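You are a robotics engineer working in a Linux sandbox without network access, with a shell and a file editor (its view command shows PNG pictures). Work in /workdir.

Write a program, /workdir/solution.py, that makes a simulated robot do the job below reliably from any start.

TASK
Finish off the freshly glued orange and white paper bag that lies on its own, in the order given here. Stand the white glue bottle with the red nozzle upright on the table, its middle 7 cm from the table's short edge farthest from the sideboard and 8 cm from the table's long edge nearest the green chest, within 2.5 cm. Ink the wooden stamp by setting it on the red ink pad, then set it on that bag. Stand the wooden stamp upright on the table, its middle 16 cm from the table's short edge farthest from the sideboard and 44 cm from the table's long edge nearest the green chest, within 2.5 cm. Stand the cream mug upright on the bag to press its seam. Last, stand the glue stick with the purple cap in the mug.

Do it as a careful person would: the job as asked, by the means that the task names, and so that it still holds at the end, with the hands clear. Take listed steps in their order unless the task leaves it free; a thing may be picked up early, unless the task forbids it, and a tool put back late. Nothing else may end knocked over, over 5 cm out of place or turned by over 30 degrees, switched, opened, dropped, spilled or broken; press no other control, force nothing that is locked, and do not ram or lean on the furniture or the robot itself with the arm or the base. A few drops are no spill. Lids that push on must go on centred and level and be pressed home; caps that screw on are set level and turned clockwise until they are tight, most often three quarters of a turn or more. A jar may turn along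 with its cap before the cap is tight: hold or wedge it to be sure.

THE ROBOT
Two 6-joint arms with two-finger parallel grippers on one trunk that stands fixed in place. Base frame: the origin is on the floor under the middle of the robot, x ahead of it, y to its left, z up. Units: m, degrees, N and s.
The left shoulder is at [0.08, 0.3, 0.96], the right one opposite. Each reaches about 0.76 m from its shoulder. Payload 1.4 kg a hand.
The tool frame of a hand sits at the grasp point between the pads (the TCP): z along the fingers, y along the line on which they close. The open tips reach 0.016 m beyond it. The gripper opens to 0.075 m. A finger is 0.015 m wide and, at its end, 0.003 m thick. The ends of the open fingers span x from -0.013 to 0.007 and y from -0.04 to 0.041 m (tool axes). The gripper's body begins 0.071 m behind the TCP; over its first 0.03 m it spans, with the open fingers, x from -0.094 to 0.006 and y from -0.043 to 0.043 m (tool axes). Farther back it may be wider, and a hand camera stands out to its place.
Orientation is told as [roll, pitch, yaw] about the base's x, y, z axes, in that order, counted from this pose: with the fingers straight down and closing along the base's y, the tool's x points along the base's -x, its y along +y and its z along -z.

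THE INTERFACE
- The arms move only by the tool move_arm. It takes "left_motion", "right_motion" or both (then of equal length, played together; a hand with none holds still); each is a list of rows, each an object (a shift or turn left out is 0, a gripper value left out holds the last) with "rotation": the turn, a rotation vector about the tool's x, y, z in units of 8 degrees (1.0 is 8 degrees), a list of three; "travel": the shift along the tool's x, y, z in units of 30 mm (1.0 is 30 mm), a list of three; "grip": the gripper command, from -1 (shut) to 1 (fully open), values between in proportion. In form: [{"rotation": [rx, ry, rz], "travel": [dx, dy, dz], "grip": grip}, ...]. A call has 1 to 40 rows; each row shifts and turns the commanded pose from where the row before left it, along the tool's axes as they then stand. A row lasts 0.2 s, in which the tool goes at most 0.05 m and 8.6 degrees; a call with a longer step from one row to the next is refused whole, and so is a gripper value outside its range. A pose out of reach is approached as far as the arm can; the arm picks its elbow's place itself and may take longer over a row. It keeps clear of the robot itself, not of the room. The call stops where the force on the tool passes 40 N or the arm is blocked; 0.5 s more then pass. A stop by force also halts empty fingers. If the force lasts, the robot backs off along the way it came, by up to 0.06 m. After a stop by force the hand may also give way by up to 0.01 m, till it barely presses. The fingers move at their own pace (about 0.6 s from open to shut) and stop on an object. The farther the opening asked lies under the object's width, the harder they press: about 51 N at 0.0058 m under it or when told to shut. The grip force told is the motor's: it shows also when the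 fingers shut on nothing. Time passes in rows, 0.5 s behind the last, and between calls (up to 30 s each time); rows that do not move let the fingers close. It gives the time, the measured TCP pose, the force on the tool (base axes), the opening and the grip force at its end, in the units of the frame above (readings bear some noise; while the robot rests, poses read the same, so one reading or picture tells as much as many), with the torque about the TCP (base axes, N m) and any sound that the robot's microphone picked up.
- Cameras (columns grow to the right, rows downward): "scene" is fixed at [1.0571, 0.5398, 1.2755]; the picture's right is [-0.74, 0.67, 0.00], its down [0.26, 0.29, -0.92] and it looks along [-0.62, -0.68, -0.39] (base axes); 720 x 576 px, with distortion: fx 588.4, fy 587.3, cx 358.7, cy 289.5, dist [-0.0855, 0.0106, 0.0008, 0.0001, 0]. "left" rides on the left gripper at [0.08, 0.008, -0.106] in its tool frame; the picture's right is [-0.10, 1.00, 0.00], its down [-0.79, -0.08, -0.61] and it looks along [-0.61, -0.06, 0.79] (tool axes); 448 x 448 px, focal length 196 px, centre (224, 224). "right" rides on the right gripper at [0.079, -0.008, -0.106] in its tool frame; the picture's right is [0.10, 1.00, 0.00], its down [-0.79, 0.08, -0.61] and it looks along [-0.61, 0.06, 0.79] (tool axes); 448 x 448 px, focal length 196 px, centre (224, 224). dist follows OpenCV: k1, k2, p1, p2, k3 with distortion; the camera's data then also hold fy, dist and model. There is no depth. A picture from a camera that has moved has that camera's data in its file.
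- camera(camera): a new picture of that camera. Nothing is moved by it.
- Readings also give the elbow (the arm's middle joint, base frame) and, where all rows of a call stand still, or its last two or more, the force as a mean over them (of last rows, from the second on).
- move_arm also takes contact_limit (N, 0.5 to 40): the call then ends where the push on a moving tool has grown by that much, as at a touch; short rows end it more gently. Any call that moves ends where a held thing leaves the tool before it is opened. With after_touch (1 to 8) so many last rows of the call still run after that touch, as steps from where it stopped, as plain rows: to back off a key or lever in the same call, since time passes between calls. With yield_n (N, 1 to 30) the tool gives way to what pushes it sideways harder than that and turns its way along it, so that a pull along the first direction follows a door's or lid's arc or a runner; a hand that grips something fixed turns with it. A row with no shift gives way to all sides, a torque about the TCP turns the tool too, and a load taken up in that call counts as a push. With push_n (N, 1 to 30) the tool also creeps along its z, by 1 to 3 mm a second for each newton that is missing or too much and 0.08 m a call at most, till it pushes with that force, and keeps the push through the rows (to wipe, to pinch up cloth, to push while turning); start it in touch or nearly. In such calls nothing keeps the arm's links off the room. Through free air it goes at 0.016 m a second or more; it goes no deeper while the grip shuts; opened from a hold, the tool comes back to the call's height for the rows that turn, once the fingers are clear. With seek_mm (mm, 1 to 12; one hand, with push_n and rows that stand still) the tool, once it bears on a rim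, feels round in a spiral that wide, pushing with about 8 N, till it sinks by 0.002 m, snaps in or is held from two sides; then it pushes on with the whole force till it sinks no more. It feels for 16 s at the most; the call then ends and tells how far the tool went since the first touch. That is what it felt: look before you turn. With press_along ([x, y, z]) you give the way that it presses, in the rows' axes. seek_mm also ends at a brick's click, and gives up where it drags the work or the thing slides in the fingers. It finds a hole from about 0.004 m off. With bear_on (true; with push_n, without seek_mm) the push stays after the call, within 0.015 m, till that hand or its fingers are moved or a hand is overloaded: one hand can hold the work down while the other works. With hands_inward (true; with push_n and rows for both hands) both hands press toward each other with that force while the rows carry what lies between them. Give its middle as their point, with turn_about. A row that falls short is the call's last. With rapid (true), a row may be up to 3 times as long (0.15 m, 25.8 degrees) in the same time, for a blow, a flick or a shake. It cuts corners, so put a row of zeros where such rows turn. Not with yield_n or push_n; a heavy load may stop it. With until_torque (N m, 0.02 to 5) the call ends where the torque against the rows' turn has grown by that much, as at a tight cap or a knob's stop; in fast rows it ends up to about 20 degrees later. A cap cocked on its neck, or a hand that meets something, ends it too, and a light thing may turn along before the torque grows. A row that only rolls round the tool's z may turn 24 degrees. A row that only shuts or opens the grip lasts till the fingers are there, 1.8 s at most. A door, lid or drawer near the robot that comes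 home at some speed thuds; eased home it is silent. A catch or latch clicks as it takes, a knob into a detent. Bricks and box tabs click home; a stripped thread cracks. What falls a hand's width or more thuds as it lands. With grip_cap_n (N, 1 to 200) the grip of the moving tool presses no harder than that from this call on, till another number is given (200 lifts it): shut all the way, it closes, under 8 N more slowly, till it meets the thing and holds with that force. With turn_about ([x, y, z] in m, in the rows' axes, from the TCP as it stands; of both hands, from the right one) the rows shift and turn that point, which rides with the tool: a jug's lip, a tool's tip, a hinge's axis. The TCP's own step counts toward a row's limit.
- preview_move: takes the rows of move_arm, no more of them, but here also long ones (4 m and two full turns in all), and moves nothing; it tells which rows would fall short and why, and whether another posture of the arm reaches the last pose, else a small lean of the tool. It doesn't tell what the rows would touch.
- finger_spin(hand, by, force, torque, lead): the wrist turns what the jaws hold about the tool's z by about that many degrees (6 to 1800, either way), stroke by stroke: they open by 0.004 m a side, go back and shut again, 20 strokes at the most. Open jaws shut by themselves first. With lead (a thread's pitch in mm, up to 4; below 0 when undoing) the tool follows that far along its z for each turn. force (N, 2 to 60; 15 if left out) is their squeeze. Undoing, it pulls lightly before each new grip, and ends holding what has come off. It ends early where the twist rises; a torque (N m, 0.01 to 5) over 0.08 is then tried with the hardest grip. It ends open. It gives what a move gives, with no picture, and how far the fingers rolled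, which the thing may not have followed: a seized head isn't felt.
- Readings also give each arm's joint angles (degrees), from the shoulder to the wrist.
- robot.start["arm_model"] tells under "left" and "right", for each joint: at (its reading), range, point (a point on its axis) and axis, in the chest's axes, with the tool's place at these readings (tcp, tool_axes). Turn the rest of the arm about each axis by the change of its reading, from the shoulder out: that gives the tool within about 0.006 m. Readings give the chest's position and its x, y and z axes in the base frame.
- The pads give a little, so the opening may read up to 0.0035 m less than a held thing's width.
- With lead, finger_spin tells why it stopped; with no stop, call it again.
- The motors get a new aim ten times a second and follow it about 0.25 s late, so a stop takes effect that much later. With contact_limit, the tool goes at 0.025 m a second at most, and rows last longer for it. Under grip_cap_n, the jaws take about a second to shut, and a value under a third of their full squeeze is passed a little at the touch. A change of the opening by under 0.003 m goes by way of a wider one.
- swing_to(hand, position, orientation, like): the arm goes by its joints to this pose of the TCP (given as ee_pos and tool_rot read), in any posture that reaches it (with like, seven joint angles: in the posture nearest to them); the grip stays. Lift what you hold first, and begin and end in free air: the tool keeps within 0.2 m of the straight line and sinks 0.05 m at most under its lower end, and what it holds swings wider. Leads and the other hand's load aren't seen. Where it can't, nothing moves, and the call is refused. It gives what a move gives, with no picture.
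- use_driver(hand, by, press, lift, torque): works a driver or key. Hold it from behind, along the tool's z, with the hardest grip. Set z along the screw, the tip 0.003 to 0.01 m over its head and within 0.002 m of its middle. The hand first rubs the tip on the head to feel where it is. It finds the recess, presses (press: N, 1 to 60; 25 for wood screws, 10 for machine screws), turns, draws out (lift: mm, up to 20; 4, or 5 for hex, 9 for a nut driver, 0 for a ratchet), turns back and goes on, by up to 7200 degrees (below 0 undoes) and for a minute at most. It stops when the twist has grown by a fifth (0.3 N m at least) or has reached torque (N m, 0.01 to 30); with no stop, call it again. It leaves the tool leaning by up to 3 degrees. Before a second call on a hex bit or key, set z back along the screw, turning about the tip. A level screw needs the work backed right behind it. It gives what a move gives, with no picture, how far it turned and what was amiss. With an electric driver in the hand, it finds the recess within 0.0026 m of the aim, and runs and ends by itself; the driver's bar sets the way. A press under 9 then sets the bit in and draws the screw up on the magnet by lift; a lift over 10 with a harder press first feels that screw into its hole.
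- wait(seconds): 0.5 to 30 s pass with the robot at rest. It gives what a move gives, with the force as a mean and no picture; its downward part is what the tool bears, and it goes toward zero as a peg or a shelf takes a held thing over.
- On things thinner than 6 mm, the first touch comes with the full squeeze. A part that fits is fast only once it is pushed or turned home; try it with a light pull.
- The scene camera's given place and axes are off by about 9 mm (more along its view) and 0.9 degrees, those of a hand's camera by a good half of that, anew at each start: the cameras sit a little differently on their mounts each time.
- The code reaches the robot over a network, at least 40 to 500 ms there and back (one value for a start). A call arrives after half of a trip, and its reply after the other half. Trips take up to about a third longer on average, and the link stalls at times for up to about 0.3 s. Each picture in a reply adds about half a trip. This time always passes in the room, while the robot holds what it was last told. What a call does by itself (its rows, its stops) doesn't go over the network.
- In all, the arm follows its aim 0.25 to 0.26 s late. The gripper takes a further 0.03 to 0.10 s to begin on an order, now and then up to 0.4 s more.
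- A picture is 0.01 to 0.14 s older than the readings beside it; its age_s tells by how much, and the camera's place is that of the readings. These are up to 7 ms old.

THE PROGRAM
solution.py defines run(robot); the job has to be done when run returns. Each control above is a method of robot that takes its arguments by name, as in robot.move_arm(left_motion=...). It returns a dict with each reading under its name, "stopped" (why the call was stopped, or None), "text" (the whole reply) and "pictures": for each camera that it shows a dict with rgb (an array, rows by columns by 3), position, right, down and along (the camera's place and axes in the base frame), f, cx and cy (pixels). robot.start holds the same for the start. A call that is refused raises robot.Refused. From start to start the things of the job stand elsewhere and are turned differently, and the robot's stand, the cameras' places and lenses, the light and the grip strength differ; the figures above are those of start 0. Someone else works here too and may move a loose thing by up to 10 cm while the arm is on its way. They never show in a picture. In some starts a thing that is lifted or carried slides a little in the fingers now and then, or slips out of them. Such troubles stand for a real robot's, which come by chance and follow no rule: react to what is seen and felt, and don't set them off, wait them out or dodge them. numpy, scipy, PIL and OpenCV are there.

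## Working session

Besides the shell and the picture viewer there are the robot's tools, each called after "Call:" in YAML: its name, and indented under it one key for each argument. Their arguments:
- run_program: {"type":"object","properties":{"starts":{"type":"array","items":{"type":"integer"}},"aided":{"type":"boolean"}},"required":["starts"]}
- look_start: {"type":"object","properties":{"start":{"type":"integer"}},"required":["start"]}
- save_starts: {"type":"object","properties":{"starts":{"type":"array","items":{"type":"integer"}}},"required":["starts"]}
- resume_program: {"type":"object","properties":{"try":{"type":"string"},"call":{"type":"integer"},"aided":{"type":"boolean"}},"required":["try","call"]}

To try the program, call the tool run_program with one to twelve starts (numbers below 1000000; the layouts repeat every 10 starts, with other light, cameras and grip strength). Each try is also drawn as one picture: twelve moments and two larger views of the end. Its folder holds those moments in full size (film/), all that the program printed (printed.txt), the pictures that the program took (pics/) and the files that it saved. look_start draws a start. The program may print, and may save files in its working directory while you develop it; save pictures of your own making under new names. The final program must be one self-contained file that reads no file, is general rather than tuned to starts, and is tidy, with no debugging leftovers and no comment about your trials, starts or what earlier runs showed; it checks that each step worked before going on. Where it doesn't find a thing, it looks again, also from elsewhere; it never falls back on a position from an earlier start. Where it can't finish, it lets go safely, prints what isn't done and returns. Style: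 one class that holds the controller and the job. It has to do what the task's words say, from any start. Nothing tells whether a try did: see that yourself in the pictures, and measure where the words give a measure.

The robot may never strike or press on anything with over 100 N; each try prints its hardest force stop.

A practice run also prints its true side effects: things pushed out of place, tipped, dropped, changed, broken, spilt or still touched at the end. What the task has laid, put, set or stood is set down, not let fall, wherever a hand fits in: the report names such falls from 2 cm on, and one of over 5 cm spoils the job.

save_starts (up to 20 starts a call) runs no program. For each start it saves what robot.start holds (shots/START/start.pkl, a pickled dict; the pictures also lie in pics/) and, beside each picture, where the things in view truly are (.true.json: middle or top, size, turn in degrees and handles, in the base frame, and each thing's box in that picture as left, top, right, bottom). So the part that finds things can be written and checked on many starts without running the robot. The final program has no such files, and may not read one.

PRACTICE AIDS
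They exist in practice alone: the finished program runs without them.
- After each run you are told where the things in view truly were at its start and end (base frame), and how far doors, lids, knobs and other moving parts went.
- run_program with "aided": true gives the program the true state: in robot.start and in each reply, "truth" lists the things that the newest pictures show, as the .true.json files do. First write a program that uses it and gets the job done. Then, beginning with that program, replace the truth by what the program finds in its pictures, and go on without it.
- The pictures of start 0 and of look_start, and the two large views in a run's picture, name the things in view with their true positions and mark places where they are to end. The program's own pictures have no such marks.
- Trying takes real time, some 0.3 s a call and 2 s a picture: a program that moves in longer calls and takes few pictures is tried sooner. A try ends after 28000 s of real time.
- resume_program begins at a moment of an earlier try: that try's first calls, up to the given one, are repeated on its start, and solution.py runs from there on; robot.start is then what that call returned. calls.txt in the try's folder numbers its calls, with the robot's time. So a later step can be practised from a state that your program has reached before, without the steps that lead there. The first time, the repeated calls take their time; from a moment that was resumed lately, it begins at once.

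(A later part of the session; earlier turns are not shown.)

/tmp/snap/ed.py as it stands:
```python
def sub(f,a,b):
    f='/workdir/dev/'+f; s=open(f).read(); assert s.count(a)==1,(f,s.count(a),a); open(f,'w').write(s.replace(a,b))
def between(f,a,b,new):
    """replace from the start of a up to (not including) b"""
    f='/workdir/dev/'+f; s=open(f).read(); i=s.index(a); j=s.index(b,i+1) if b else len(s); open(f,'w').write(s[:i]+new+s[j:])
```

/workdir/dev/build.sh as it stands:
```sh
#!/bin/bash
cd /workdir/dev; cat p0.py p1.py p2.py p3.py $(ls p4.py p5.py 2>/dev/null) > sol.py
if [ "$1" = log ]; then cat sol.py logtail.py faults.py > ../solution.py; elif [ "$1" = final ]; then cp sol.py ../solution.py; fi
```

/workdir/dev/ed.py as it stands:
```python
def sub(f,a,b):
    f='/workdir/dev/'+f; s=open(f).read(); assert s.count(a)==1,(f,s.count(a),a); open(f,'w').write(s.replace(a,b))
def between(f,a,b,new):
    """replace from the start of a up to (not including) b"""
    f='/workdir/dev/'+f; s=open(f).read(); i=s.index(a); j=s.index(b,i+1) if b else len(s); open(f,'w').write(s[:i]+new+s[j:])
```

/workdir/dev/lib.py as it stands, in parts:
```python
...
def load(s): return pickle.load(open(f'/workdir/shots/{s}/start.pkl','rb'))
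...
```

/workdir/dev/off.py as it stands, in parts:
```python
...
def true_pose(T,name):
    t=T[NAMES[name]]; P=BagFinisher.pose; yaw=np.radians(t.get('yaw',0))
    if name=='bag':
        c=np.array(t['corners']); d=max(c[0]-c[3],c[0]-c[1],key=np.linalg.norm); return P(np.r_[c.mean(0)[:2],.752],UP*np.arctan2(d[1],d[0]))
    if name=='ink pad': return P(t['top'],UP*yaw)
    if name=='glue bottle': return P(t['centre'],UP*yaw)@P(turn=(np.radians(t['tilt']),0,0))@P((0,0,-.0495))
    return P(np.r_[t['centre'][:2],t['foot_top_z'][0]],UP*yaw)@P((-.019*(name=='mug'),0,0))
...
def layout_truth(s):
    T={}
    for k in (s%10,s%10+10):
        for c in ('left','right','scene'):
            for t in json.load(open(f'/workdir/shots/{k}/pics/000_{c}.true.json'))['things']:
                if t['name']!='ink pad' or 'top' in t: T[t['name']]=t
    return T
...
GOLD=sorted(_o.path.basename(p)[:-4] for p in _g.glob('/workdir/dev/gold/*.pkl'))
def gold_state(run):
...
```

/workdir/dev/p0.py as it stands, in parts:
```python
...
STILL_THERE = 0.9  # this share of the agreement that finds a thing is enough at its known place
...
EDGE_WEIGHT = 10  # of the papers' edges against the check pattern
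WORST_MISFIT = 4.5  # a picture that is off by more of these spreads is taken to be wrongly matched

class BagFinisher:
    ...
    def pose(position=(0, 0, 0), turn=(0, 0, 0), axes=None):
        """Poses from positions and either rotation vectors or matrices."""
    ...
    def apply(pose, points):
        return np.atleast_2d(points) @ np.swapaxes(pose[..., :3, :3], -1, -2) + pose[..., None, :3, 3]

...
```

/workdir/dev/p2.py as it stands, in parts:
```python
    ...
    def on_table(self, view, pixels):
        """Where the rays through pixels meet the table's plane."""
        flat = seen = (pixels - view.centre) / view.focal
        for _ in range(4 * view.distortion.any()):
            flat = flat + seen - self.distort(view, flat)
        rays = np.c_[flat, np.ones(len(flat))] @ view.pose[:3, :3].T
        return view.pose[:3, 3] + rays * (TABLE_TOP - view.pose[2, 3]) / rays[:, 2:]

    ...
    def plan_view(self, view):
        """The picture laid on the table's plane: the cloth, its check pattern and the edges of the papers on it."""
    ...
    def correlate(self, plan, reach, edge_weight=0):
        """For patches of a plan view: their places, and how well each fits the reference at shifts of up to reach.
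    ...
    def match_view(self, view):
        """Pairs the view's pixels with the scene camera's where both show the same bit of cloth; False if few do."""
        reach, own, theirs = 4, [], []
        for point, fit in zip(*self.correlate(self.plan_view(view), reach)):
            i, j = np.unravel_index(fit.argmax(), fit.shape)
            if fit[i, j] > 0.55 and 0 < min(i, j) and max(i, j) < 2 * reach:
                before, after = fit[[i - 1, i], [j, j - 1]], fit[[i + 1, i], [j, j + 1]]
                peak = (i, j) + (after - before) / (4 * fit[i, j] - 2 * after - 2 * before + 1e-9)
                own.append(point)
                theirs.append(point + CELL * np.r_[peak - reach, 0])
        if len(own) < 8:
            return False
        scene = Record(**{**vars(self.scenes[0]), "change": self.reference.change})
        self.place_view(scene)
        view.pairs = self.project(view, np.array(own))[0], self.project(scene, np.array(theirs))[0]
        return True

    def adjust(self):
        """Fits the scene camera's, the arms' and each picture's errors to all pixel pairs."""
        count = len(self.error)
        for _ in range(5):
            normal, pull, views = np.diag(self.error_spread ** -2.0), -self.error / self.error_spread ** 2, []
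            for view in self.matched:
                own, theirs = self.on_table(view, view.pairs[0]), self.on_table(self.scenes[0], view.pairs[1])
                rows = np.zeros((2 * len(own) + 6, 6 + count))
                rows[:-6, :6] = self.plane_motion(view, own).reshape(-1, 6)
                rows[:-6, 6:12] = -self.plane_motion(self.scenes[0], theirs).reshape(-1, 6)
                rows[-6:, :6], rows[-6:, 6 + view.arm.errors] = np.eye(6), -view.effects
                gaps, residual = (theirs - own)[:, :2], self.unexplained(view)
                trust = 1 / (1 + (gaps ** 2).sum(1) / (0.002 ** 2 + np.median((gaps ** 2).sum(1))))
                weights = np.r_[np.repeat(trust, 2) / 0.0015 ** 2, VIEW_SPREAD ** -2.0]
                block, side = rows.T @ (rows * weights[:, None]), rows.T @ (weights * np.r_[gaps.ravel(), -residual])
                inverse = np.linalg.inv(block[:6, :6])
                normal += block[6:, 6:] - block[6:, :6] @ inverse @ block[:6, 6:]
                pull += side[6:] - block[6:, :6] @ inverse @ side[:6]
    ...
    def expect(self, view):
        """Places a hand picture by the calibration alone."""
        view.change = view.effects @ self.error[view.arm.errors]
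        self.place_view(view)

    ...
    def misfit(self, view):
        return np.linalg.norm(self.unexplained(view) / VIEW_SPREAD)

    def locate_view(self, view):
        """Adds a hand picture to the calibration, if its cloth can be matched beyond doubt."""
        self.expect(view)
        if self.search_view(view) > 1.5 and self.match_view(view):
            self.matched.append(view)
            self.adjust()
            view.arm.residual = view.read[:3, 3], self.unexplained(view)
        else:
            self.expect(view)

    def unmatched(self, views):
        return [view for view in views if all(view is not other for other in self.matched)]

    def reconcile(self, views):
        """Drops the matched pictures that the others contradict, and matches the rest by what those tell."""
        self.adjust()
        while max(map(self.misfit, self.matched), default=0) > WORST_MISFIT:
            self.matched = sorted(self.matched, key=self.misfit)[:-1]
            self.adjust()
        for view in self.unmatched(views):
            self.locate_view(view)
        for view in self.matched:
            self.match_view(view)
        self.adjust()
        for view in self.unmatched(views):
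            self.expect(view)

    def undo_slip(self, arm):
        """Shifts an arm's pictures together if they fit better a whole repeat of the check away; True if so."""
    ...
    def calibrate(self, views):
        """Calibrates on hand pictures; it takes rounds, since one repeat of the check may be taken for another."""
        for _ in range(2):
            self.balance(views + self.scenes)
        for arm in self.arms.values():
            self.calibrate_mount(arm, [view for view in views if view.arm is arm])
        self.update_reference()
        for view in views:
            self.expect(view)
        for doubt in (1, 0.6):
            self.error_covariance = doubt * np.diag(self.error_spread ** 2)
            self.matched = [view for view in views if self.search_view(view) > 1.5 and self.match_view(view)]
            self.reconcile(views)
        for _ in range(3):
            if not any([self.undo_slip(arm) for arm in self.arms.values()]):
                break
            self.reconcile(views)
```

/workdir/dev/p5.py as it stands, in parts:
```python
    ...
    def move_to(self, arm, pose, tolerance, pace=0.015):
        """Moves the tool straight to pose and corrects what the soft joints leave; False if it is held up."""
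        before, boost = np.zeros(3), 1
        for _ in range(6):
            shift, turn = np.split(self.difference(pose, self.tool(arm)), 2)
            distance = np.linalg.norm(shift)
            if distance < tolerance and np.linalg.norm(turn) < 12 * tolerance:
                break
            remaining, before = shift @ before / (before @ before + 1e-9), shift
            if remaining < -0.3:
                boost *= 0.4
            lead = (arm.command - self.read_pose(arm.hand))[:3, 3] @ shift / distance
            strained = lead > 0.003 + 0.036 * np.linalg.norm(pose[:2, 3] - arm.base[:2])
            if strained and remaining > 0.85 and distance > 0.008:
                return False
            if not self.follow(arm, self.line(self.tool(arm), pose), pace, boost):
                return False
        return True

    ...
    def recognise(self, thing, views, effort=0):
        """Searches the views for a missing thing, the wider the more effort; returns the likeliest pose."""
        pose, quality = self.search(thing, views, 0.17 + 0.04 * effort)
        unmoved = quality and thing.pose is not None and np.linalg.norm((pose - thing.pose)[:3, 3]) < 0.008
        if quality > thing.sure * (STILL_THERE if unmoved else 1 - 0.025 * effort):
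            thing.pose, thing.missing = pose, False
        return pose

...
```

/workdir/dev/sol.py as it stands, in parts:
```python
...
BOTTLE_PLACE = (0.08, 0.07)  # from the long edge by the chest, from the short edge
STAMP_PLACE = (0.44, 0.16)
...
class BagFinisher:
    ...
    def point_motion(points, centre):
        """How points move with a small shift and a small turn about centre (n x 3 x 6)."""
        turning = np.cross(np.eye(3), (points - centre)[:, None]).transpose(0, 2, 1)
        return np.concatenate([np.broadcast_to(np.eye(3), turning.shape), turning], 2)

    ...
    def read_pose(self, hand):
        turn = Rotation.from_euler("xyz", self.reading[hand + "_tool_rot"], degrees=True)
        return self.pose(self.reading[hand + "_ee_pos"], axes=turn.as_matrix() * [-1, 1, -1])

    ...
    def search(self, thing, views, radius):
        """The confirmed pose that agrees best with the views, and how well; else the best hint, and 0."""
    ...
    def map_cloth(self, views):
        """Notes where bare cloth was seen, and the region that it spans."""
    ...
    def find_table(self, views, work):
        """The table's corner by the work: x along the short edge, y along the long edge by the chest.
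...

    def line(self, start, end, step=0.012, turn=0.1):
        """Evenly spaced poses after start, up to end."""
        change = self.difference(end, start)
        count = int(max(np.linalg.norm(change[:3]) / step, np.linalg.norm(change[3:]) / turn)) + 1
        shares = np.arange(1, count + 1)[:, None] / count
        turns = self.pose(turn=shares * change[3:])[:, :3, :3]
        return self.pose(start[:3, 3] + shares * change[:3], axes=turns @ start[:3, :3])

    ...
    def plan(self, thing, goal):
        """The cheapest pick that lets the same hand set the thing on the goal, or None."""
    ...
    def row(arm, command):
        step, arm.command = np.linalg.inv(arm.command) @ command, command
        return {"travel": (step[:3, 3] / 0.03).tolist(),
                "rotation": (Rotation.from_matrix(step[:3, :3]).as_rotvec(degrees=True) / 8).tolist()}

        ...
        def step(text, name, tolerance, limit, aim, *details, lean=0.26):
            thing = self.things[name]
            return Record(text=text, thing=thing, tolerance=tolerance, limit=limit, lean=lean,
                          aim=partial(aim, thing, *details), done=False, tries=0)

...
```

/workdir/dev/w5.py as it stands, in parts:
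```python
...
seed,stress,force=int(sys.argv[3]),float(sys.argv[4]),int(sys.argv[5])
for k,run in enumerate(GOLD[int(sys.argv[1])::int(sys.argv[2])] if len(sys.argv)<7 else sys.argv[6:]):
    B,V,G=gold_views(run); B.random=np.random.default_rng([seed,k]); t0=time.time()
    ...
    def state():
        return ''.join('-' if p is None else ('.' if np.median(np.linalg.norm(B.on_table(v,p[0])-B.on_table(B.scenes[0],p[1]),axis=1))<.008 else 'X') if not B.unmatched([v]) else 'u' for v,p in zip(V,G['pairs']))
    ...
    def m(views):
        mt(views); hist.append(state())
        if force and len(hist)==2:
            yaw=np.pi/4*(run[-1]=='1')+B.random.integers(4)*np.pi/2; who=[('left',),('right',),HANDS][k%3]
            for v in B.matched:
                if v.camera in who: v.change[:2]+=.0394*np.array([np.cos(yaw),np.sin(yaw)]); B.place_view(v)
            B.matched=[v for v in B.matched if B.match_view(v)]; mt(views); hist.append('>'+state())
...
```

```bash
cd /workdir; cat /tmp/w5a.txt | cut -c1-110; echo; cat /tmp/w5b.txt | cut -c1-110; ps aux | grep w5 | head -4 | cut -c1-150
```

```text
ok  005_start0     .......... .......... >X.XXXX.... .......... 10 2.9 60 243
ok  005_start1     .......-.. .......-.. >.X.....-X. .u....X-XX .......-.. 9 1.4 48 252
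ok  005_start11    .......-.. .......-.. >XXXXuXX-XX .......-.. 9 1.5 39 252
ok  005_start16    .......... .......... >X.XXXX.... .......... 10 1.3 43 259
ok  005_start2     .......... .......... >.u....XXXX .......... 10 2.0 47 259
ok  005_start3     .......... .......... >XXXXXXXXXX .......... 10 2.1 42 259
ok  005_start4     .......... .......... >X.XXXX.... .......... 10 1.9 47 259
ok  005_start5     .......... .......... >.X....XXXX .......... 10 2.3 45 259
ok  005_start8     .......... .......... >XXXXXXXXXX .......... 10 2.0 46 259
ok  005_start9     .......... .......... >X.XXXX.... .......... 10 3.0 47 260
ok  006_start7     .......... .......... >.X....XXXX .......... 10 1.8 41 260
ok  007_start100   .......... .......... >XXXXXXXXXX .......... 10 2.2 37 263
ok  007_start102   XXuXXXXX.u .......... >X.XXXX.... .......... 10 2.0 48 263
ok  007_start104   .......... .......... >.X....XXXX .......... 10 1.9 42 263
ok  007_start108   .......... .......... >XXXXXXXXXX .......... 10 1.8 47 268
ok  008_start101   .......-.. .......-.. >X.XXXX.-.. .......-.. 9 1.4 39 268
ok  008_start103   .......... .......... >.X....XXXX .......... 10 2.0 48 268
ok  008_start105   .......... .......... >XXXXXXXXXX .......... 10 2.1 45 268
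ok  008_start106   .......... .......... >X.XXuX.... .......... 10 1.0 46 268
ok  008_start109   .......... .......... >.X....XXXX .......... 10 2.7 40 268
ok  008_start110   .......... .......... >XXXXXXXXXX .......... 10 2.5 42 268
ok  008_start114   .......... .......... >X.XXXX.... .......... 10 1.6 53 268
ok  008_start118   .......... .......... >.X....XXXX .......... 10 1.8 38 268
ok  009_start102   X.uXXX.... .......... >XXXXXXXXXX .......... 10 2.1 54 268
ok  009_start107   .......... .......... >X.XXXX.... .......... 10 1.5 47 268
ok  009_start112   .......... .......... >.X....XXXX .......... 10 1.9 45 268

ok  005_start0     .......... .......... 10 2.9 46 243
ok  005_start1     .......-.. .......-.. 9 1.5 28 249
ok  005_start11    .......-.. .......-.. 9 1.4 28 250
ok  005_start16    .......... .......... 10 1.3 32 255
ok  005_start2     .......... .......... 10 2.0 36 257
ok  005_start3     .......... .......... 10 2.1 31 260
ok  005_start4     .X....XXXX .......... 10 1.8 39 265
ok  005_start5     .......... .......... 10 2.3 32 265
ok  005_start8     .X....XXXX .......... 10 2.0 35 265
ok  005_start9     .......... .......... 10 3.0 33 265
ok  006_start7     .......... .......... 10 1.8 32 265
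ok  007_start100   .......... .......... 10 2.2 33 265
ok  007_start102   .......... .......... 10 2.0 37 265
ok  007_start104   .......... .......... 10 1.9 34 266
ok  007_start108   .......... .......... 10 1.8 33 268
ok  008_start101   .......-.. .......-.. 9 1.4 23 269
ok  008_start103   .......... .......... 10 2.0 29 269
ok  008_start105   .......... .......... 10 2.2 30 269
ok  008_start106   .......... .......... 10 1.0 31 269
ok  008_start109   .......... .......... 10 2.6 36 269
ok  008_start110   .......... .......... 10 2.5 33 273
ok  008_start114   ...XXX.XXX .......... 10 1.6 43 273
ok  008_start118   .X....XXXX .......... 10 1.8 33 273
ok  009_start102   uXuuXuXXXX .......... 10 2.1 44 273
ok  009_start107   .......... .......... 10 1.5 35 273
ok  009_start112   .......... .......... 10 1.8 30 273
ok  009_start117   .......... .......... 10 1.8 27 273
ok  009_start120   .......... .......... 10 1.7 32 273
ok  009_start124   .......... .......... 10 1.9 32 273
ok  009_start128   .X....XXXX .......... 10 2.0 32 273
ok  009_start131   .-.....-.. .-.....-.. 9 1.2 26 273
ok  010_start1000  uXXXXXXXXX .......... 10 2.1 34 273
ok  010_start1013  .......... .......... 10 1.8 36 273
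ok  010_start1028  .......... .......... 10 1.7 30 273
ok  010_start1031  .......-.. ......u-.. 8 1.0 28 273
ok  010_start2005  .......... .......... 10 1.8 35 273
agent     8004  0.0  0.0   4320  2680 ?        S    01:06   0:00 grep w5
```

```bash
cd /workdir; export OMP_NUM_THREADS=1 OPENBLAS_NUM_THREADS=1
timeout 200 python dev/rep.py 011_start208 1 0 400 | cut -c1-170; for s in 209 210 214; do echo $s; timeout 100 python dev/rep.py 011_start$s 0 | cut -c1-150; done
```

```text
20 PLAN glue bottle right c6.4 lean4>5 ASIDE t5
33 load q0.80 G[ 1 10 72] lean88 roll-0 w52.7 | err[-4 2 1] tilt 91/89 foot0.783
33 carry NONE
33 carry NONE
33 carry NONE
33 carry NONE
33 carry NONE
33 carry NONE
33 carry NONE
33 carry NONE
38 load q0.86 G[ 1 14 73] lean90 roll1 w52.7 | err[-7 4 -1] tilt 91/88 foot0.761
43 put_aside
44 TRUE MOVE top bag of the finished pile [ 7 -10  0] tilt None
45 == glue bottle at its place False off[124 303]t90 | err[-8 3 0] tilt 91/90 foot0.747
45 PLAN glue bottle right c2.6 lean41>50 t4
59 load q0.78 G[ 1 6 67] lean51 roll0 w52.4 | err[-6 5 1] tilt 91/89 foot0.774
63 load q0.74 G[ 1 6 67] lean51 roll1 w52.4 | err[-3 3 -2] tilt 0/2 foot0.769
70 == glue bottle at its place True off[ 3 -5]t0 | err[-4 1 1] tilt 0/0 foot0.75
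70 PLAN stamp left c1.0 lean40>40 t4
74 TRUE MOVE second bag of the finished pile [ 7 -8 0] tilt None
86 load q0.93 G[-1 0 60] lean40 roll1 w29.9 | err[-8 5 0] tilt 1/1 foot0.782
90 load q0.90 G[-1 -1 60] lean40 roll1 w29.9 | err[-6 4 -1] tilt 0/0 foot0.785
97 == ink the stamp True off[3 2]t0 | err[-6 5 0] tilt 0/0 foot0.764
97 PLAN stamp right c0.7 lean32>32 t1
111 load q0.89 G[ 0 0 58] lean32 roll0 w29.6 | err[-6 5 -1] tilt 1/1 foot0.794
115 load q0.88 G[ 0 1 58] lean32 roll-1 w29.6 | err[-6 1 -1] tilt 1/1 foot0.769
121 TRUE MOVE folded bag blank [-8 6 -1] tilt None
122 == stamp the bag True off[17 0]t0 | err[-6 2 -1] tilt 0/0 foot0.751
122 PLAN stamp right c1.2 lean40>40 t15
137 load q0.88 G[ 2 -1 60] lean41 roll-0 w30.3 | err[-5 4 0] tilt 1/1 foot0.784
144 load q0.88 G[ 2 0 60] lean40 roll-1 w30.3 | err[-3 7 -1] tilt 1/1 foot0.768
151 == d the stamp at its place True off[-1 -2]t0 | err[-4 7 0] tilt 0/0 foot0.75
151 PLAN mug right c1.0 lean24>24 t2
165 load q0.73 G[-25 -26 79] lean22 roll1 w6.1 | err[-3 4 1] tilt 0/1 foot0.779
168 move False x2 [5 6 8] [ 1.4 -1.1 -0.3]
168 line_up FALSE
172 move False x2 [4 4 7] [ 0.9 -0.9  0.4]
172 line_up FALSE
176 move False x2 [4 6 6] [ 1.3 -0.7 -0.3]
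176 line_up FALSE
183 load q0.81 G[-24 -27 75] lean23 roll1 w6.1 | err[-3 2 8] tilt 1/2 foot0.765
191 == stand the mug on the bag True off[-1 2]t0 | err[-5 1 2] tilt 0/0 foot0.75
191 PLAN glue stick right c1.8 lean0>0 t15
204 load q0.85 G[-4 -4 87] lean1 roll0 w23.8 | err[-3 4 3] tilt 1/0 foot0.784
207 load q0.91 G[-5 -5 88] lean1 roll0 w23.8 | err[-5 2 1] tilt 0/1 foot0.871
210 load q0.88 G[-5 -5 88] lean1 roll-0 w23.8 | err[-6 1 2] tilt 1/1 foot0.858
218 == he glue stick in the mug True off[ 0 -5]t0 | err[-5 -2 4] tilt 0/0 foot0.757
226 find glue stick looks6 | err[-6 -1 4] tilt 0/0 foot0.757
   calls 228 real 1250
209
  ok [-4 0]t0 [ 1 -2]t0 [11 13]t0 [-2 -2]t0
134 move False x2 [ 5 0 10] [ 0.2 -1.6 -0. ]
139 move False x2 [4 4 9] [ 1.  -0.9 -0. ]
139 line_up FALSE
144 MISSING ink pad [.5]
144 line_up FALSE
156 move False x2 [4 5 8] [ 1.1 -1.3  0.1]
156 line_up FALSE
  ok [6 6]t0 [-1 -2]t0
208 find glue stick looks7 | err[-4 0 4] tilt 0/0 foot0.757
   calls 210 real 1124
210
  ok [-4 -3]t0 [ 0 -3]t0 [6 9]t0 [1 3]t0 [6 5]t0 [-3 -2]t0
188   search glue stick 0.57 was [.71] d[ 12 -30  7]
188 find glue stick looks3 | err[ 1 -17  7] tilt 22/0 foot0.757
   calls 190 real 1121
214
  ok [0 1]t0
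74 MISSING glue bottle [.5]
77 find glue bottle looks3 | err[ -4 -10  1] tilt 0/0 foot0.75
  ok [1 5]t0 [ 6 14]t0 [-4 0]t0 [7 6]t0 [-1 0]t0
   calls 183 real 1023
```

```bash
cd /workdir; export OMP_NUM_THREADS=1 OPENBLAS_NUM_THREADS=1; cat dev/u8.py; timeout 100 python dev/u8.py 011_start208 160 186 | cut -c1-200;  timeout 100 python dev/u8.py 011_start209 131 165 | cut -c1-200
```

```text
from ds import *
np.set_printoptions(precision=2)
run=sys.argv[1]; lo,hi=int(sys.argv[2]),int(sys.argv[3])
log=getlog(run); B=BagFinisher(Record(start=log[0])); cmd={h:B.read_pose(h) for h in HANDS}
for i,e in enumerate(log[1:],1):
    if e['call']!='move_arm': continue
    h='left' if 'left_motion' in e['args'] else 'right'; arm=B.arms[h]; q0=B.solve(arm,B.read_pose(h))[0]; C=[cmd[h]]
    for r in e['args'][h+'_motion']: C.append(C[-1]@B.pose(np.array(r.get('travel',[0,0,0]))*.03,np.radians(np.array(r.get('rotation',[0,0,0]))*8)))
    B.reading.update({k:v for k,v in e.items() if k!='pictures'}); P=B.read_pose(h); cmd[h]=C[-1]
    if e['stopped']: cmd[h]=P; continue
    A,S=B.solve(arm,np.array(C)); q=B.solve(arm,P)[0]; lead=A[-1]-q
    if lo<=i<=hi and len(C)>1 and 'grip' not in e['args'][h+'_motion'][0]: print(i,h[0],len(C)-1,'dq',np.degrees(q-q0).round(0)[1:4],'lead',np.degrees(lead)[1:4],mm((C[-1]-P)[:3,3]),'slack',S.min().round(2),'w',e[h+'_grip_width'],e['text'][:60])
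162 r 3 dq [-0. -5.  8.] lead [-1.79 -0.76 -1.05] [10 3 21] slack 0.16 w 0.0061 
163 r 1 dq [-0. -0. -1.] lead [-2.36 -0.91 -1.37] [13 2 27] slack 0.15 w 0.0061 
166 r 19 dq [-48.  72. -20.] lead [-0.41 -0.23 -1.09] [4 5 4] slack 0.11 w 0.0061 
167 r 2 dq [ 3.  3. -4.] lead [-0.35 -0.77 -0.52] [6 6 5] slack 0.66 w 0.0061 
168 r 1 dq [ 0. -0.  1.] lead [-1.3  -1.57 -0.3 ] [ 9 11 13] slack 0.67 w 0.0061 
169 r 2 dq [-3. -4.  7.] lead [-1.28 -1.07 -0.51] [ 7 8 11] slack 0.65 w 0.0061 
170 r 1 dq [-0.  1. -2.] lead [-0.62 -0.13 -1.37] [5 5 4] slack 0.65 w 0.0061 
171 r 2 dq [ 3.  3. -5.] lead [-0.16 -0.49 -1.1 ] [6 6 3] slack 0.66 w 0.0061 
172 r 1 dq [-0. -0. -0.] lead [-0.88 -1.34 -0.46] [ 9 9 10] slack 0.67 w 0.0061 
173 r 2 dq [-2. -3.  6.] lead [-1.63 -1.17 -0.08] [ 7 7 13] slack 0.65 w 0.0061 
174 r 1 dq [-1.  0. -1.] lead [-1.37 -0.54 -0.95] [ 7 7 10] slack 0.65 w 0.0061 
175 r 2 dq [ 2.  3. -5.] lead [ 0.02 -0.82 -0.59] [6 6 4] slack 0.66 w 0.0061 
176 r 1 dq [ 1. -0.  1.] lead [-0.28 -1.56 -0.32] [ 7 10 8] slack 0.67 w 0.0061 
177 r 2 dq [-2. -3.  6.] lead [-1.26 -1.34 -0.11] [ 7 9 12] slack 0.65 w 0.0061 
178 r 1 dq [-0.  0. -2.] lead [-1.28 -0.37 -1.04] [5 7 9] slack 0.65 w 0.0061 
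179 r 2 dq [ 2.  3. -4.] lead [-0.37 -0.31 -1.33] [4 7 4] slack 0.66 w 0.0061 
180 r 1 dq [ 0. -0. -0.] lead [-0.79 -0.92 -1.44] [ 8 11 9] slack 0.67 w 0.0061 
181 r 1 dq [-0. -0. -1.] lead [-1.01 -0.96 -0.91] [ 8 9 10] slack 0.67 w 0.0061 
184 r 3 dq [ 2.  2. -3.] lead [ 0.43 -0.12 -1.15] [ 4 3 -1] slack 0.67 w 0.0061 
185 r 3 dq [-0.  0. -1.] lead [ 1.33  0.81 -1.64] [ 1 -2 -9] slack 0.68 w 0.0061 
186 r 2 dq [-0.  0. -0.] lead [ 1.97  1.42 -2.69] [ 1 -4 -15] slack 0.69 w 0.0061 
133 r 3 dq [-0. -6.  9.] lead [-1.73 -0.44 -1.81] [11 2 23] slack 0.13 w 0.0062 
134 r 1 dq [-0.  1. -2.] lead [-2.42 -0.22 -2.18] [13 1 29] slack 0.13 w 0.0062 
137 r 21 dq [-50.  77. -31.] lead [-0.26 -0.25 -1.63] [8 4 6] slack 0.11 w 0.006 
138 r 2 dq [ 3.  2. -3.] lead [-0.28 -0.28 -1.83] [10 4 6] slack 0.68 w 0.006 
139 r 1 dq [-0. -0. -0.] lead [-1.19 -0.95 -1.64] [13 8 16] slack 0.69 w 0.006 
140 r 2 dq [-3. -3.  6.] lead [-1.36 -1.17 -0.87] [11 6 17] slack 0.67 w 0.006 
141 r 1 dq [ 0. -0. -1.] lead [-1.11 -0.75 -1.97] [12 8 15] slack 0.67 w 0.006 
142 r 3 dq [ 2.  2. -4.] lead [-0.3   0.08 -2.41] [8 5 6] slack 0.67 w 0.006 
145 r 2 dq [-1. -2.  4.] lead [-1.57 -1.14 -1.06] [11 8 18] slack 0.67 w 0.006 
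148 r 3 dq [-5. -5. 10.] lead [-1.17 -1.57 -0.55] [10 7 17] slack 0.64 w 0.006 
151 r 3 dq [-2. -7. 10.] lead [-1.34 -1.56 -0.52] [ 9 5 19] slack 0.59 w 0.006 
154 r 4 dq [  6.  10. -18.] lead [-0.09 -0.29 -1.64] [8 4 5] slack 0.59 w 0.006 
155 r 2 dq [ 3.  3. -5.] lead [-0.18 -0.52 -1.41] [9 5 6] slack 0.67 w 0.006 
156 r 1 dq [ 0. -0.  1.] lead [-1.19 -0.96 -1.47] [11 9 15] slack 0.68 w 0.006 
157 r 2 dq [-3. -2.  5.] lead [-1.28 -1.34 -0.56] [10 7 16] slack 0.67 w 0.006 
158 r 1 dq [ 0. -0. -1.] lead [-0.87 -0.87 -1.64] [10 8 13] slack 0.67 w 0.006 
159 r 3 dq [ 3.  2. -4.] lead [-0.36 -0.03 -2.22] [9 5 6] slack 0.67 w 0.006 
160 r 1 dq [-0.  1. -2.] lead [-1.12 -0.62 -1.15] [10 5 12] slack 0.69 w 0.006 
161 r 1 dq [-0. -0.  1.] lead [-1.53 -1.1  -0.71] [11 7 17] slack 0.68 w 0.006 
162 r 1 dq [-0. -1.  1.] lead [-1.67 -0.76 -1.38] [10 8 17] slack 0.68 w 0.006 
165 r 3 dq [ 2.  2. -4.] lead [-0.16 -0.48 -1.56] [8 6 6] slack 0.68 w 0.006 
```

```bash
cd /workdir; export OMP_NUM_THREADS=1 OPENBLAS_NUM_THREADS=1; grep -c ok /tmp/w5a.txt /tmp/w5b.txt; grep -v '^ok' /tmp/w5a.txt /tmp/w5b.txt; tail -n +27 /tmp/w5a.txt | cut -c1-110;  python - <<'EOF'
import sys; sys.path.insert(0,'dev')
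from ed import *
sub('p5.py','''            lead = (arm.command - self.read_pose(arm.hand))[:3, 3] @ shift / distance
''','''            lead = ((arm.command - self.read_pose(arm.hand))[:3, 3] @ shift - 0.02 * max(shift[2], 0)) / distance
''')
sub('p5.py','''        pose, quality = self.search(thing, views, 0.17 + 0.04 * effort)
        unmoved = quality and thing.pose is not None and np.linalg.norm((pose - thing.pose)[:3, 3]) < 0.008
        if quality > thing.sure * (STILL_THERE if unmoved else 1 - 0.025 * effort):
''','''        pose, quality = self.search(thing, views, 0.17 + 0.01 * effort ** 2)
        moved = np.linalg.norm((pose - thing.pose)[:3, 3]) if quality and thing.pose is not None else 0.2
        if quality > thing.sure * (STILL_THERE if moved < 0.008 else 1 - 0.025 * effort * (moved < 0.17)):
''')
EOF
cat > dev/w13.py <<'EOF'
# survey finding on golden states: accepted quality and the best false rival
from off import *
for run in GOLD[int(sys.argv[1])::int(sys.argv[2])]:
    B,V,G=gold_state(run); views=V+B.scenes[-1:]; B.map_cloth(views); st=int(run.split('start')[1]); log=pickle.load(open(f'/workdir/dev/gold/{run}.log','rb'))
    T=layout_truth(st); out=[]; t0=time.time()
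    for e in log:
        if isinstance(e.get('truth'),list): T.update({t['name']:t for t in e['truth'] if t['name']!='ink pad' or 'top' in t})
    se=B.settle
    for th in B.things.values():
        allf=[]
        def s(*a): r=se(*a); allf.extend(r); return r
        B.settle=s; p,q=B.search(th,views,1); tp=true_pose(T,th.name); mid=lambda P:B.apply(P,th.middle)[0]
        riv=max([x for P,x in allf if np.linalg.norm(mid(P)-mid(tp))>.05],default=0)
        d=np.linalg.norm((mid(p)-mid(tp))[:2])*1000 if p is not None else 999
        out.append(f"{q:.2f}/{riv:.2f}/{d:3.0f}{'!' if q<=th.sure or d>25 else ' '}")
        if q>th.sure: th.pose,th.missing=p,False
    tb=B.find_table(views,B.things['bag'].pose[:3,3]) if B.things['bag'].pose is not None else None
    print(run.ljust(14),*out,None if tb is None else (tb[:2,3]*1000,round(np.degrees(np.arctan2(tb[1,0],tb[0,0])),1)),round(time.time()-t0),flush=True)
EOF
dev/build.sh; pgrep -f snap/w5.py
```

```text
/tmp/w5a.txt:28
/tmp/w5b.txt:39
ok  009_start117   .......... .......... >XXXXXXXXXX .......... 10 1.8 40 268
ok  009_start120   .......... .......... >X.XXXX.... .......... 10 1.7 43 268
7776
7777
```

```bash
cd /workdir; awk 'length>120{print FILENAME":"FNR": "length": "$0}' dev/p?.py; python -m pyflakes dev/sol.py 2>&1 | head; python - <<'EOF'
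import re,ast
s=open('/workdir/dev/sol.py').read()
t=ast.parse(s)
names=[n.name for c in t.body if isinstance(c,ast.ClassDef) for n in c.body if isinstance(n,ast.FunctionDef)]
print([n for n in names if len(re.findall(r'\b'+n+r'\b',s))<2])
consts=re.findall(r'^([A-Z_]+) =',s,re.M); print([c for c in consts if len(re.findall(r'\b'+c+r'\b',s))<2])
import collections; print([n for n,c in collections.Counter(names).items() if c>1], len(names), s.count('\n'))
EOF
```

```text
dev/p1.py:37: 124:         surround = [foot * (x, y, 1) for x in np.linspace(-1, 1, 5) for y in np.linspace(-1, 1, 5) if 1 in (abs(x), abs(y))]
dev/p3.py:110: 121:         return ((slope[:, None] @ self.point_motion(points, pivot))[:, 0], (steps[around] * sharp).sum(1) / sharp.sum(1),
dev/p3.py:211: 121:         """The resting poses, within radius of its last place, in which the thing's colours agree best with the views."""
dev/p5.py:428: 121:         return [step("stand the glue bottle at its place", "glue bottle", 0.011, 0.017, self.on_the_table, BOTTLE_PLACE),
python3.13: No module named pyflakes
['__init__']
[]
[] 149 1820
```

```bash
cd /workdir; export OMP_NUM_THREADS=1 OPENBLAS_NUM_THREADS=1; python - <<'EOF'
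import sys; sys.path.insert(0,'dev')
from ed import *
sub('p1.py','''        surround = [foot * (x, y, 1) for x in np.linspace(-1, 1, 5) for y in np.linspace(-1, 1, 5) if 1 in (abs(x), abs(y))]
''','''        surround = [foot * (x, y, 1) for x, y in itertools.product(np.linspace(-1, 1, 5), repeat=2)
                    if 1 in (abs(x), abs(y))]
''')
sub('p3.py','''        return ((slope[:, None] @ self.point_motion(points, pivot))[:, 0], (steps[around] * sharp).sum(1) / sharp.sum(1),
                profiles''','''        gaps = (steps[around] * sharp).sum(1) / sharp.sum(1)
        return ((slope[:, None] @ self.point_motion(points, pivot))[:, 0], gaps,
                profiles''')
sub('p3.py','''"""The resting poses, within radius of its last place, in which the thing's colours agree best with the views."""''','''"""The resting poses, within radius of its last place, in which the thing's colours fit the views best."""''')
sub('p5.py','''        return [step("stand the glue bottle at its place", "glue bottle", 0.011, 0.017, self.on_the_table, BOTTLE_PLACE),
                step("ink the stamp", "stamp", 0.013, 0.019, self.on_the_pad),
                step("stamp the bag", "stamp", 0.027, 0.027, self.on_the_bag),
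                step("stand the stamp at its place", "stamp", 0.011, 0.017, self.on_the_table, STAMP_PLACE),
                step("stand the mug on the bag", "mug", 0.012, 0.025, self.on_the_bag),
                step("stand the glue stick in the mug", "glue stick", 0.03, 0.034, self.in_the_mug, lean=0.6)]
''','''        return [
            step("stand the glue bottle at its place", "glue bottle", 0.011, 0.017, self.on_the_table, BOTTLE_PLACE),
            step("ink the stamp", "stamp", 0.013, 0.019, self.on_the_pad),
            step("stamp the bag", "stamp", 0.027, 0.027, self.on_the_bag),
            step("stand the stamp at its place", "stamp", 0.011, 0.017, self.on_the_table, STAMP_PLACE),
            step("stand the mug on the bag", "mug", 0.012, 0.025, self.on_the_bag),
            step("stand the glue stick in the mug", "glue stick", 0.03, 0.034, self.in_the_mug, lean=0.6)]
''')
sub('p4.py',"    def line(self, start, end","    def line(self, start, end")
EOF
tail -c 50 dev/p4.py | od -c | tail -3; tail -c 30 dev/p2.py | od -c | tail -2; head -c 30 dev/p3.py | od -c | head -2; dev/build.sh; grep -n -B2 "# -------" dev/sol.py | head -60; while pgrep -f 'snap/w5.p[y]' >/dev/null; do sleep 5; done; grep -c ok /tmp/w5a.txt /tmp/w5b.txt; grep -v '^ok' /tmp/w5a.txt /tmp/w5b.txt
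```

```text
0000040   i   n   (   )   ]   ,       c   o   s   t   .   m   i   n   (
0000060   )  \n
0000062
0000020   o   n   c   i   l   e   (   v   i   e   w   s   )  \n
0000036
0000000                   #       -   -   -   -   -   -   -   -   -   -
0000020   -   -   -   -   -   -   -   -   -   -   -   -   -   -
85-        self.failed_grasps = []  # tool poses at which a pick went wrong
86-
87:    # ------------------------------------------------------------------ geometry
--
138-        return cv2.remap(image, pixels[..., 0], pixels[..., 1], cv2.INTER_LINEAR)
139-
140:    # ------------------------------------------------------------------ the things' shapes
--
230-        return {thing.name: thing for thing in things}
231-
232:    # ------------------------------------------------------------------ the arms' model
--
373-        return centres, np.r_[hand[:, 3], np.full(7, 0.05)]
374-
375:    # ------------------------------------------------------------------ pictures
--
468-        return mask
469-
470:    # ------------------------------------------------------------------ calibration
--
699-                break
700-            self.reconcile(views)
701:    # ------------------------------------------------------------------ finding things
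--
1006-        return fits[0][0] if fits else None, 0
1007-
1008:    # ------------------------------------------------------------------ the table
--
1068-
1069-
1070:    # ------------------------------------------------------------------ planning
--
1316-        return tools[cost.argmin()], cost.min()
1317-
1318:    # ------------------------------------------------------------------ moving
--
1436-        return self.arms[HANDS[1 - HANDS.index(arm.hand)]]
1437-
1438:    # ------------------------------------------------------------------ looking
--
1580-        self.feel_load(arm, afresh=quality < thing.sure)
1581-
1582:    # ------------------------------------------------------------------ picking and placing
--
1714-        return delivered
1715-
1716:    # ------------------------------------------------------------------ the job
Still running in the background as job /tmp/bash_jobs.1000/14659ed0de15 (pid 8115).
```

```bash
cd /workdir; echo >> dev/p2.py; sed -i '1{/^$/d}' dev/p4.py; dev/build.sh; grep -n -B2 "finding things$\|- planning$" dev/sol.py; sleep 200; grep -c ok /tmp/w5a.txt /tmp/w5b.txt; grep -v '^ok' /tmp/w5a.txt /tmp/w5b.txt; pgrep -f 'snap/w5.p[y]'
```

```text
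700-            self.reconcile(views)
701-
702:    # ------------------------------------------------------------------ finding things
--
1068-        self.clutter = np.concatenate([GRID[::3, ::3][inner] + height * UP for height in (0.008, CLUTTER_HEIGHT)])
1069-
1070:    # ------------------------------------------------------------------ planning
/tmp/w5a.txt:47
/tmp/w5b.txt:49
/tmp/w5a.txt:BAD 011_start200   .......... .......... >X.XXXX.... ....X..... 10 3.6 32 269
/tmp/w5b.txt:BAD 011_start205   XXuXXXXXXX X.u....... 9 4.5 32 281
7776
```

```bash
cd /workdir; export OMP_NUM_THREADS=1 OPENBLAS_NUM_THREADS=1; python - <<'EOF'
s=open('dev/w5.py').read()
s=s.replace("for k,run in enumerate(GOLD[int(sys.argv[1])::int(sys.argv[2])] if len(sys.argv)<7 else sys.argv[6:]):","for run in (GOLD[int(sys.argv[1])::int(sys.argv[2])] if len(sys.argv)<7 else sys.argv[6:]):\n    k=GOLD.index(run)")
s=s.replace("mt(views); hist.append(state())\n","""mt(views); hist.append(state())
        if len(sys.argv)>6: print(state(),'prior',np.linalg.norm(B.error/B.error_spread).round(1),np.array([B.misfit(v) for v in V]),[len(v.pairs[0]) for v in V],[None if p is None else round(1000*np.median(np.linalg.norm(B.on_table(v,p[0])-B.on_table(B.scenes[0],p[1]),axis=1))) for v,p in zip(V,G['pairs'])])
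""")
open('dev/w5.py','w').write(s)
EOF
(timeout 200 python dev/w5.py 0 1 5 0 1 011_start200 > /tmp/a.txt 2>&1 &); timeout 200 python dev/w5.py 0 1 6 0.8 0 011_start205; sleep 10; cat /tmp/a.txt; grep -v '^ok' /tmp/w5a.txt /tmp/w5b.txt
```

```text
/tmp/w5a.txt:BAD 011_start200   .......... .......... >X.XXXX.... ....X..... 10 3.6 32 269
/tmp/w5b.txt:BAD 011_start205   XXuXXXXXXX X.u....... 9 4.5 32 281Traceback (most recent call last):
  File "/workdir/dev/w5.py", line 23, in <module>
    B.calibrate(V)
    ~~~~~~~~~~~^^^
  File "/workdir/dev/sol.py", line 696, in calibrate
    self.reconcile(views)
    ~~~~~~~~~~~~~~^^^^^^^
  File "/workdir/dev/w5.py", line 16, in m
    if len(sys.argv)>6: print(state(),'prior',np.linalg.norm(B.error/B.error_spread).round(1),np.array([B.misfit(v) for v in V]),[len(v.pairs[0]) for v in V],[None if p is None else round(1000*np.median(np.linalg.norm(B.on_table(v,p[0])-B.on_table(B.scenes[0],p[1]),axis=1))) for v,p in zip(V,G['pairs'])])
                                                                                                                                      ^^^^^^^
AttributeError: 'types.SimpleNamespace' object has no attribute 'pairs'
```

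```bash
cd /workdir; export OMP_NUM_THREADS=1 OPENBLAS_NUM_THREADS=1; sed -i 's/\[len(v.pairs\[0\]) for v in V\]/[len(getattr(v,"pairs",[[]])[0]) for v in V]/' dev/w5.py; timeout 200 python dev/w5.py 0 1 6 0.8 0 011_start205; cat /tmp/a.txt;  grep -c ok /tmp/w5a.txt
```

```text
XXuXXXXXXX prior 9.0 [1.5 1.1 0.  4.8 3.8 3.1 1.8 2.  1.6 1.6] [10, 36, 0, 9, 64, 11, 36, 36, 57, 65] [107, 39, 92, 63, 39, 69, 40, 40, 40, 39]
X.u....... prior 6.0 [4.5 1.3 0.  3.5 2.4 2.9 1.8 1.4 1.1 1.5] [23, 56, 0, 29, 41, 63, 46, 27, 47, 63] [38, 1, 23, 0, 0, 0, 0, 0, 0, 0]
BAD 011_start205   XXuXXXXXXX X.u....... 9 4.5 50 245
.......... prior 3.8 [1.1 0.9 1.5 1.3 1.6 2.4 1.  0.9 1.  1.7] [31, 41, 43, 48, 173, 152, 51, 155, 124, 87] [1, 0, 0, 1, 0, 1, 0, 0, 0, 0]
.......... prior 3.8 [1.1 0.9 1.5 1.3 1.6 2.3 1.  0.9 1.  1.7] [31, 41, 42, 48, 175, 152, 50, 157, 123, 87] [1, 0, 0, 1, 0, 1, 0, 0, 0, 0]
....X..... prior 4.4 [1.  0.9 1.7 2.6 3.6 2.4 1.2 1.  1.1 1.5] [28, 42, 41, 48, 9, 150, 50, 154, 121, 87] [1, 0, 0, 1, 17, 1, 0, 0, 0, 0]
BAD 011_start200   .......... .......... >X.XXXX.... ....X..... 10 3.6 77 243
48
```

```bash
cd /workdir; export OMP_NUM_THREADS=1 OPENBLAS_NUM_THREADS=1; python - <<'EOF'
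import sys; sys.path.insert(0,'dev')
from ed import *
sub('p2.py','''        reach, own, theirs = 4, [], []
        for point, fit in zip(*self.correlate(self.plan_view(view), reach)):
''','''        reach, own, theirs = 4, [], []
        points, fits = self.correlate(self.plan_view(view), reach)
        for point, fit in zip(points, fits):
''')
sub('p2.py','''        if len(own) < 8:
            return False
        scene''','''        if len(own) < max(8, 0.4 * len(points)):
            return False
        scene''')
sub('p2.py','''        while max(map(self.misfit, self.matched), default=0) > WORST_MISFIT:
''','''        while not self.consistent():
''')
sub('p2.py','''    def locate_view(self, view):''','''    def consistent(self):
        return all(self.misfit(view) < WORST_MISFIT for view in self.matched)

    def locate_view(self, view):''')
sub('p2.py','''        for view in self.matched:
            self.match_view(view)
        self.adjust()
        for view in self.unmatched(views):
            self.expect(view)''','''        self.matched = [view for view in self.matched if self.match_view(view)]
        self.adjust()
        for view in self.unmatched(views):
            self.expect(view)''')
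sub('p2.py','''            if not any([self.undo_slip(arm) for arm in self.arms.values()]):
''','''            if not any([self.undo_slip(arm) for arm in self.arms.values()]) and self.consistent():
''')
sub('p0.py','WORST_MISFIT = 4.5','WORST_MISFIT = 3.4')
EOF
dev/build.sh; cat > dev/w14.py <<'EOF'
# share of matching patches in true views (survey and in-run)
from off import *
S=[]
for run in GOLD[::2]:
    B,V,G=gold_state(run); row=[]
    for v in B.matched:
        n=len(B.correlate(B.plan_view(v),4)[0]); ok=B.match_view(v); row.append(len(v.pairs[0])/n if ok else 0)
    S+=row; print(run,np.round(np.array(row)*100),flush=True)
print(np.percentile(np.array(S)*100,[0,2,10,50]))
EOF
(timeout 250 python dev/w5.py 0 1 6 0.8 0 011_start205 009_start102 005_start9 > /tmp/a.txt 2>&1;  timeout 200 python dev/w5.py 0 1 5 0 1 011_start200 >> /tmp/a.txt 2>&1) & timeout 300 python dev/w14.py; wait; cat /tmp/a.txt | cut -c1-150
```

```text
005_start0 [ 97. 100. 100. 100.  99.  99. 100.  98.  98.  99.]
005_start11 [ 98.  96.  98. 100. 100. 100. 100.  93. 100.]
005_start2 [100.  94. 100.  95.  96.  99.  95.  92.  99.  99.]
005_start4 [ 97.  94. 100.  94.  99. 100. 100.  96.  98.  98.]
005_start8 [100.  78. 100.  98.  99.  99. 100.  99.  98.  98.]
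006_start7 [ 98. 100. 100. 100.  96.  98. 100.  97.  96.  98.]
007_start102 [100.  97. 100.  94.  99. 100.  94.  99.  99.  99.]
007_start108 [ 88. 100. 100. 100.  99.  99. 100.  98.  99.  99.]
008_start103 [ 93. 100.  97.  97. 100. 100. 100.  99.  98. 100.]
008_start106 [100. 100. 100. 100. 100. 100. 100.  98.  99.  99.]
008_start110 [100. 100. 100. 100.  99.  99. 100.  98.  97.  97.]
008_start118 [ 98.  96. 100. 100.  95.  98. 100.  97.  99.  99.]
009_start107 [100. 100. 100.  98.  99. 100. 100.  96.  97.  99.]
009_start117 [100.  98. 100. 100.  95.  99.  99.  98.  93.  97.]
009_start124 [100.  98. 100. 100.  99. 100. 100.  99.  98.  98.]
009_start131 [ 99. 100. 100. 100. 100. 100.  93. 100.]
010_start1013 [100.  95. 100. 100.  99. 100. 100.  99.  99. 100.]
010_start1031 [100. 100. 100. 100. 100. 100. 100.  96. 100.]
010_start2106 [100.  93. 100.  98.  98.  99. 100.  98.  99.  99.]
010_start2302 [ 98.  84. 100. 100.  98.  99.  97.  97.  98.  97.]
011_start201 [ 97.  95. 100.  99. 100. 100. 100.  91. 100.]
011_start203 [100.  99. 100.  97. 100. 100. 100.  98.  99.  99.]
011_start206 [ 95. 100. 100. 100.  96.  99. 100.  97.  97.  98.]
011_start208 [100.  97. 100. 100.  98.  98.  99.  96.  97.  97.]
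011_start210 [100.  98. 100.  98. 100.  99.  98.  98.  99.  99.]
[78.3 92.7 96.  99.2]
uXuuXuXXXX prior 4.7 [0.  1.1 0.  0.  1.1 0.  1.9 2.  1.7 1.7] [10, 40, 0, 30, 60, 0, 39, 37, 60, 65] [52, 39, 48, 42, 39, 41, 40, 40, 40, 39]
.......... prior 4.4 [0.9 1.6 1.2 0.9 0.9 1.6 1.8 1.7 0.7 1.8] [53, 57, 30, 29, 45, 64, 48, 26, 49, 65] [1, 1, 0, 0, 0, 0, 0, 0, 0, 0]
ok  011_start205   uXuuXuXXXX .......... 10 1.8 42 250
uXuXXXXXXX prior 7.0 [0.  0.8 0.  1.5 0.7 0.9 1.6 1.5 0.9 1.8] [0, 57, 0, 68, 153, 100, 46, 139, 141, 112] [36, 39, 32, 39, 40, 40, 39, 40, 40, 39]
.......... prior 5.1 [1.2 0.7 1.3 1.2 0.7 2.1 1.4 1.2 0.7 1.2] [45, 69, 18, 98, 176, 109, 51, 168, 153, 141] [1, 0, 1, 0, 0, 0, 0, 0, 0, 0]
ok  009_start102   uXuXXXXXXX .......... 10 2.1 45 251
.......... prior 3.1 [1.2 1.1 1.4 1.6 1.2 3.1 1.4 1.  0.7 1.7] [52, 98, 36, 70, 112, 122, 79, 110, 92, 114] [0, 0, 1, 1, 0, 0, 0, 0, 0, 0]
.......... prior 3.1 [1.2 1.1 1.4 1.5 1.2 3.  1.4 0.9 0.6 1.7] [53, 98, 35, 73, 111, 119, 78, 112, 96, 116] [0, 0, 0, 1, 0, 0, 0, 0, 0, 0]
ok  005_start9     .......... .......... 10 3.0 36 253
.......... prior 3.8 [1.1 0.9 1.5 1.3 1.6 2.4 1.  0.9 1.  1.7] [31, 41, 43, 48, 173, 152, 51, 155, 124, 87] [1, 0, 0, 1, 0, 1, 0, 0, 0, 0]
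.......... prior 3.8 [1.1 0.9 1.5 1.3 1.6 2.3 1.  0.9 1.  1.7] [31, 41, 42, 48, 175, 152, 50, 157, 123, 87] [1, 0, 0, 1, 0, 1, 0, 0, 0, 0]
.......... prior 3.8 [1.1 0.9 1.5 1.3 1.6 2.3 1.  0.9 1.  1.7] [31, 41, 43, 50, 175, 152, 51, 157, 121, 87] [1, 0, 0, 1, 0, 1, 0, 0, 0, 0]
ok  011_start200   .......... .......... >X.XXuu.... .......... 10 2.3 48 244
```

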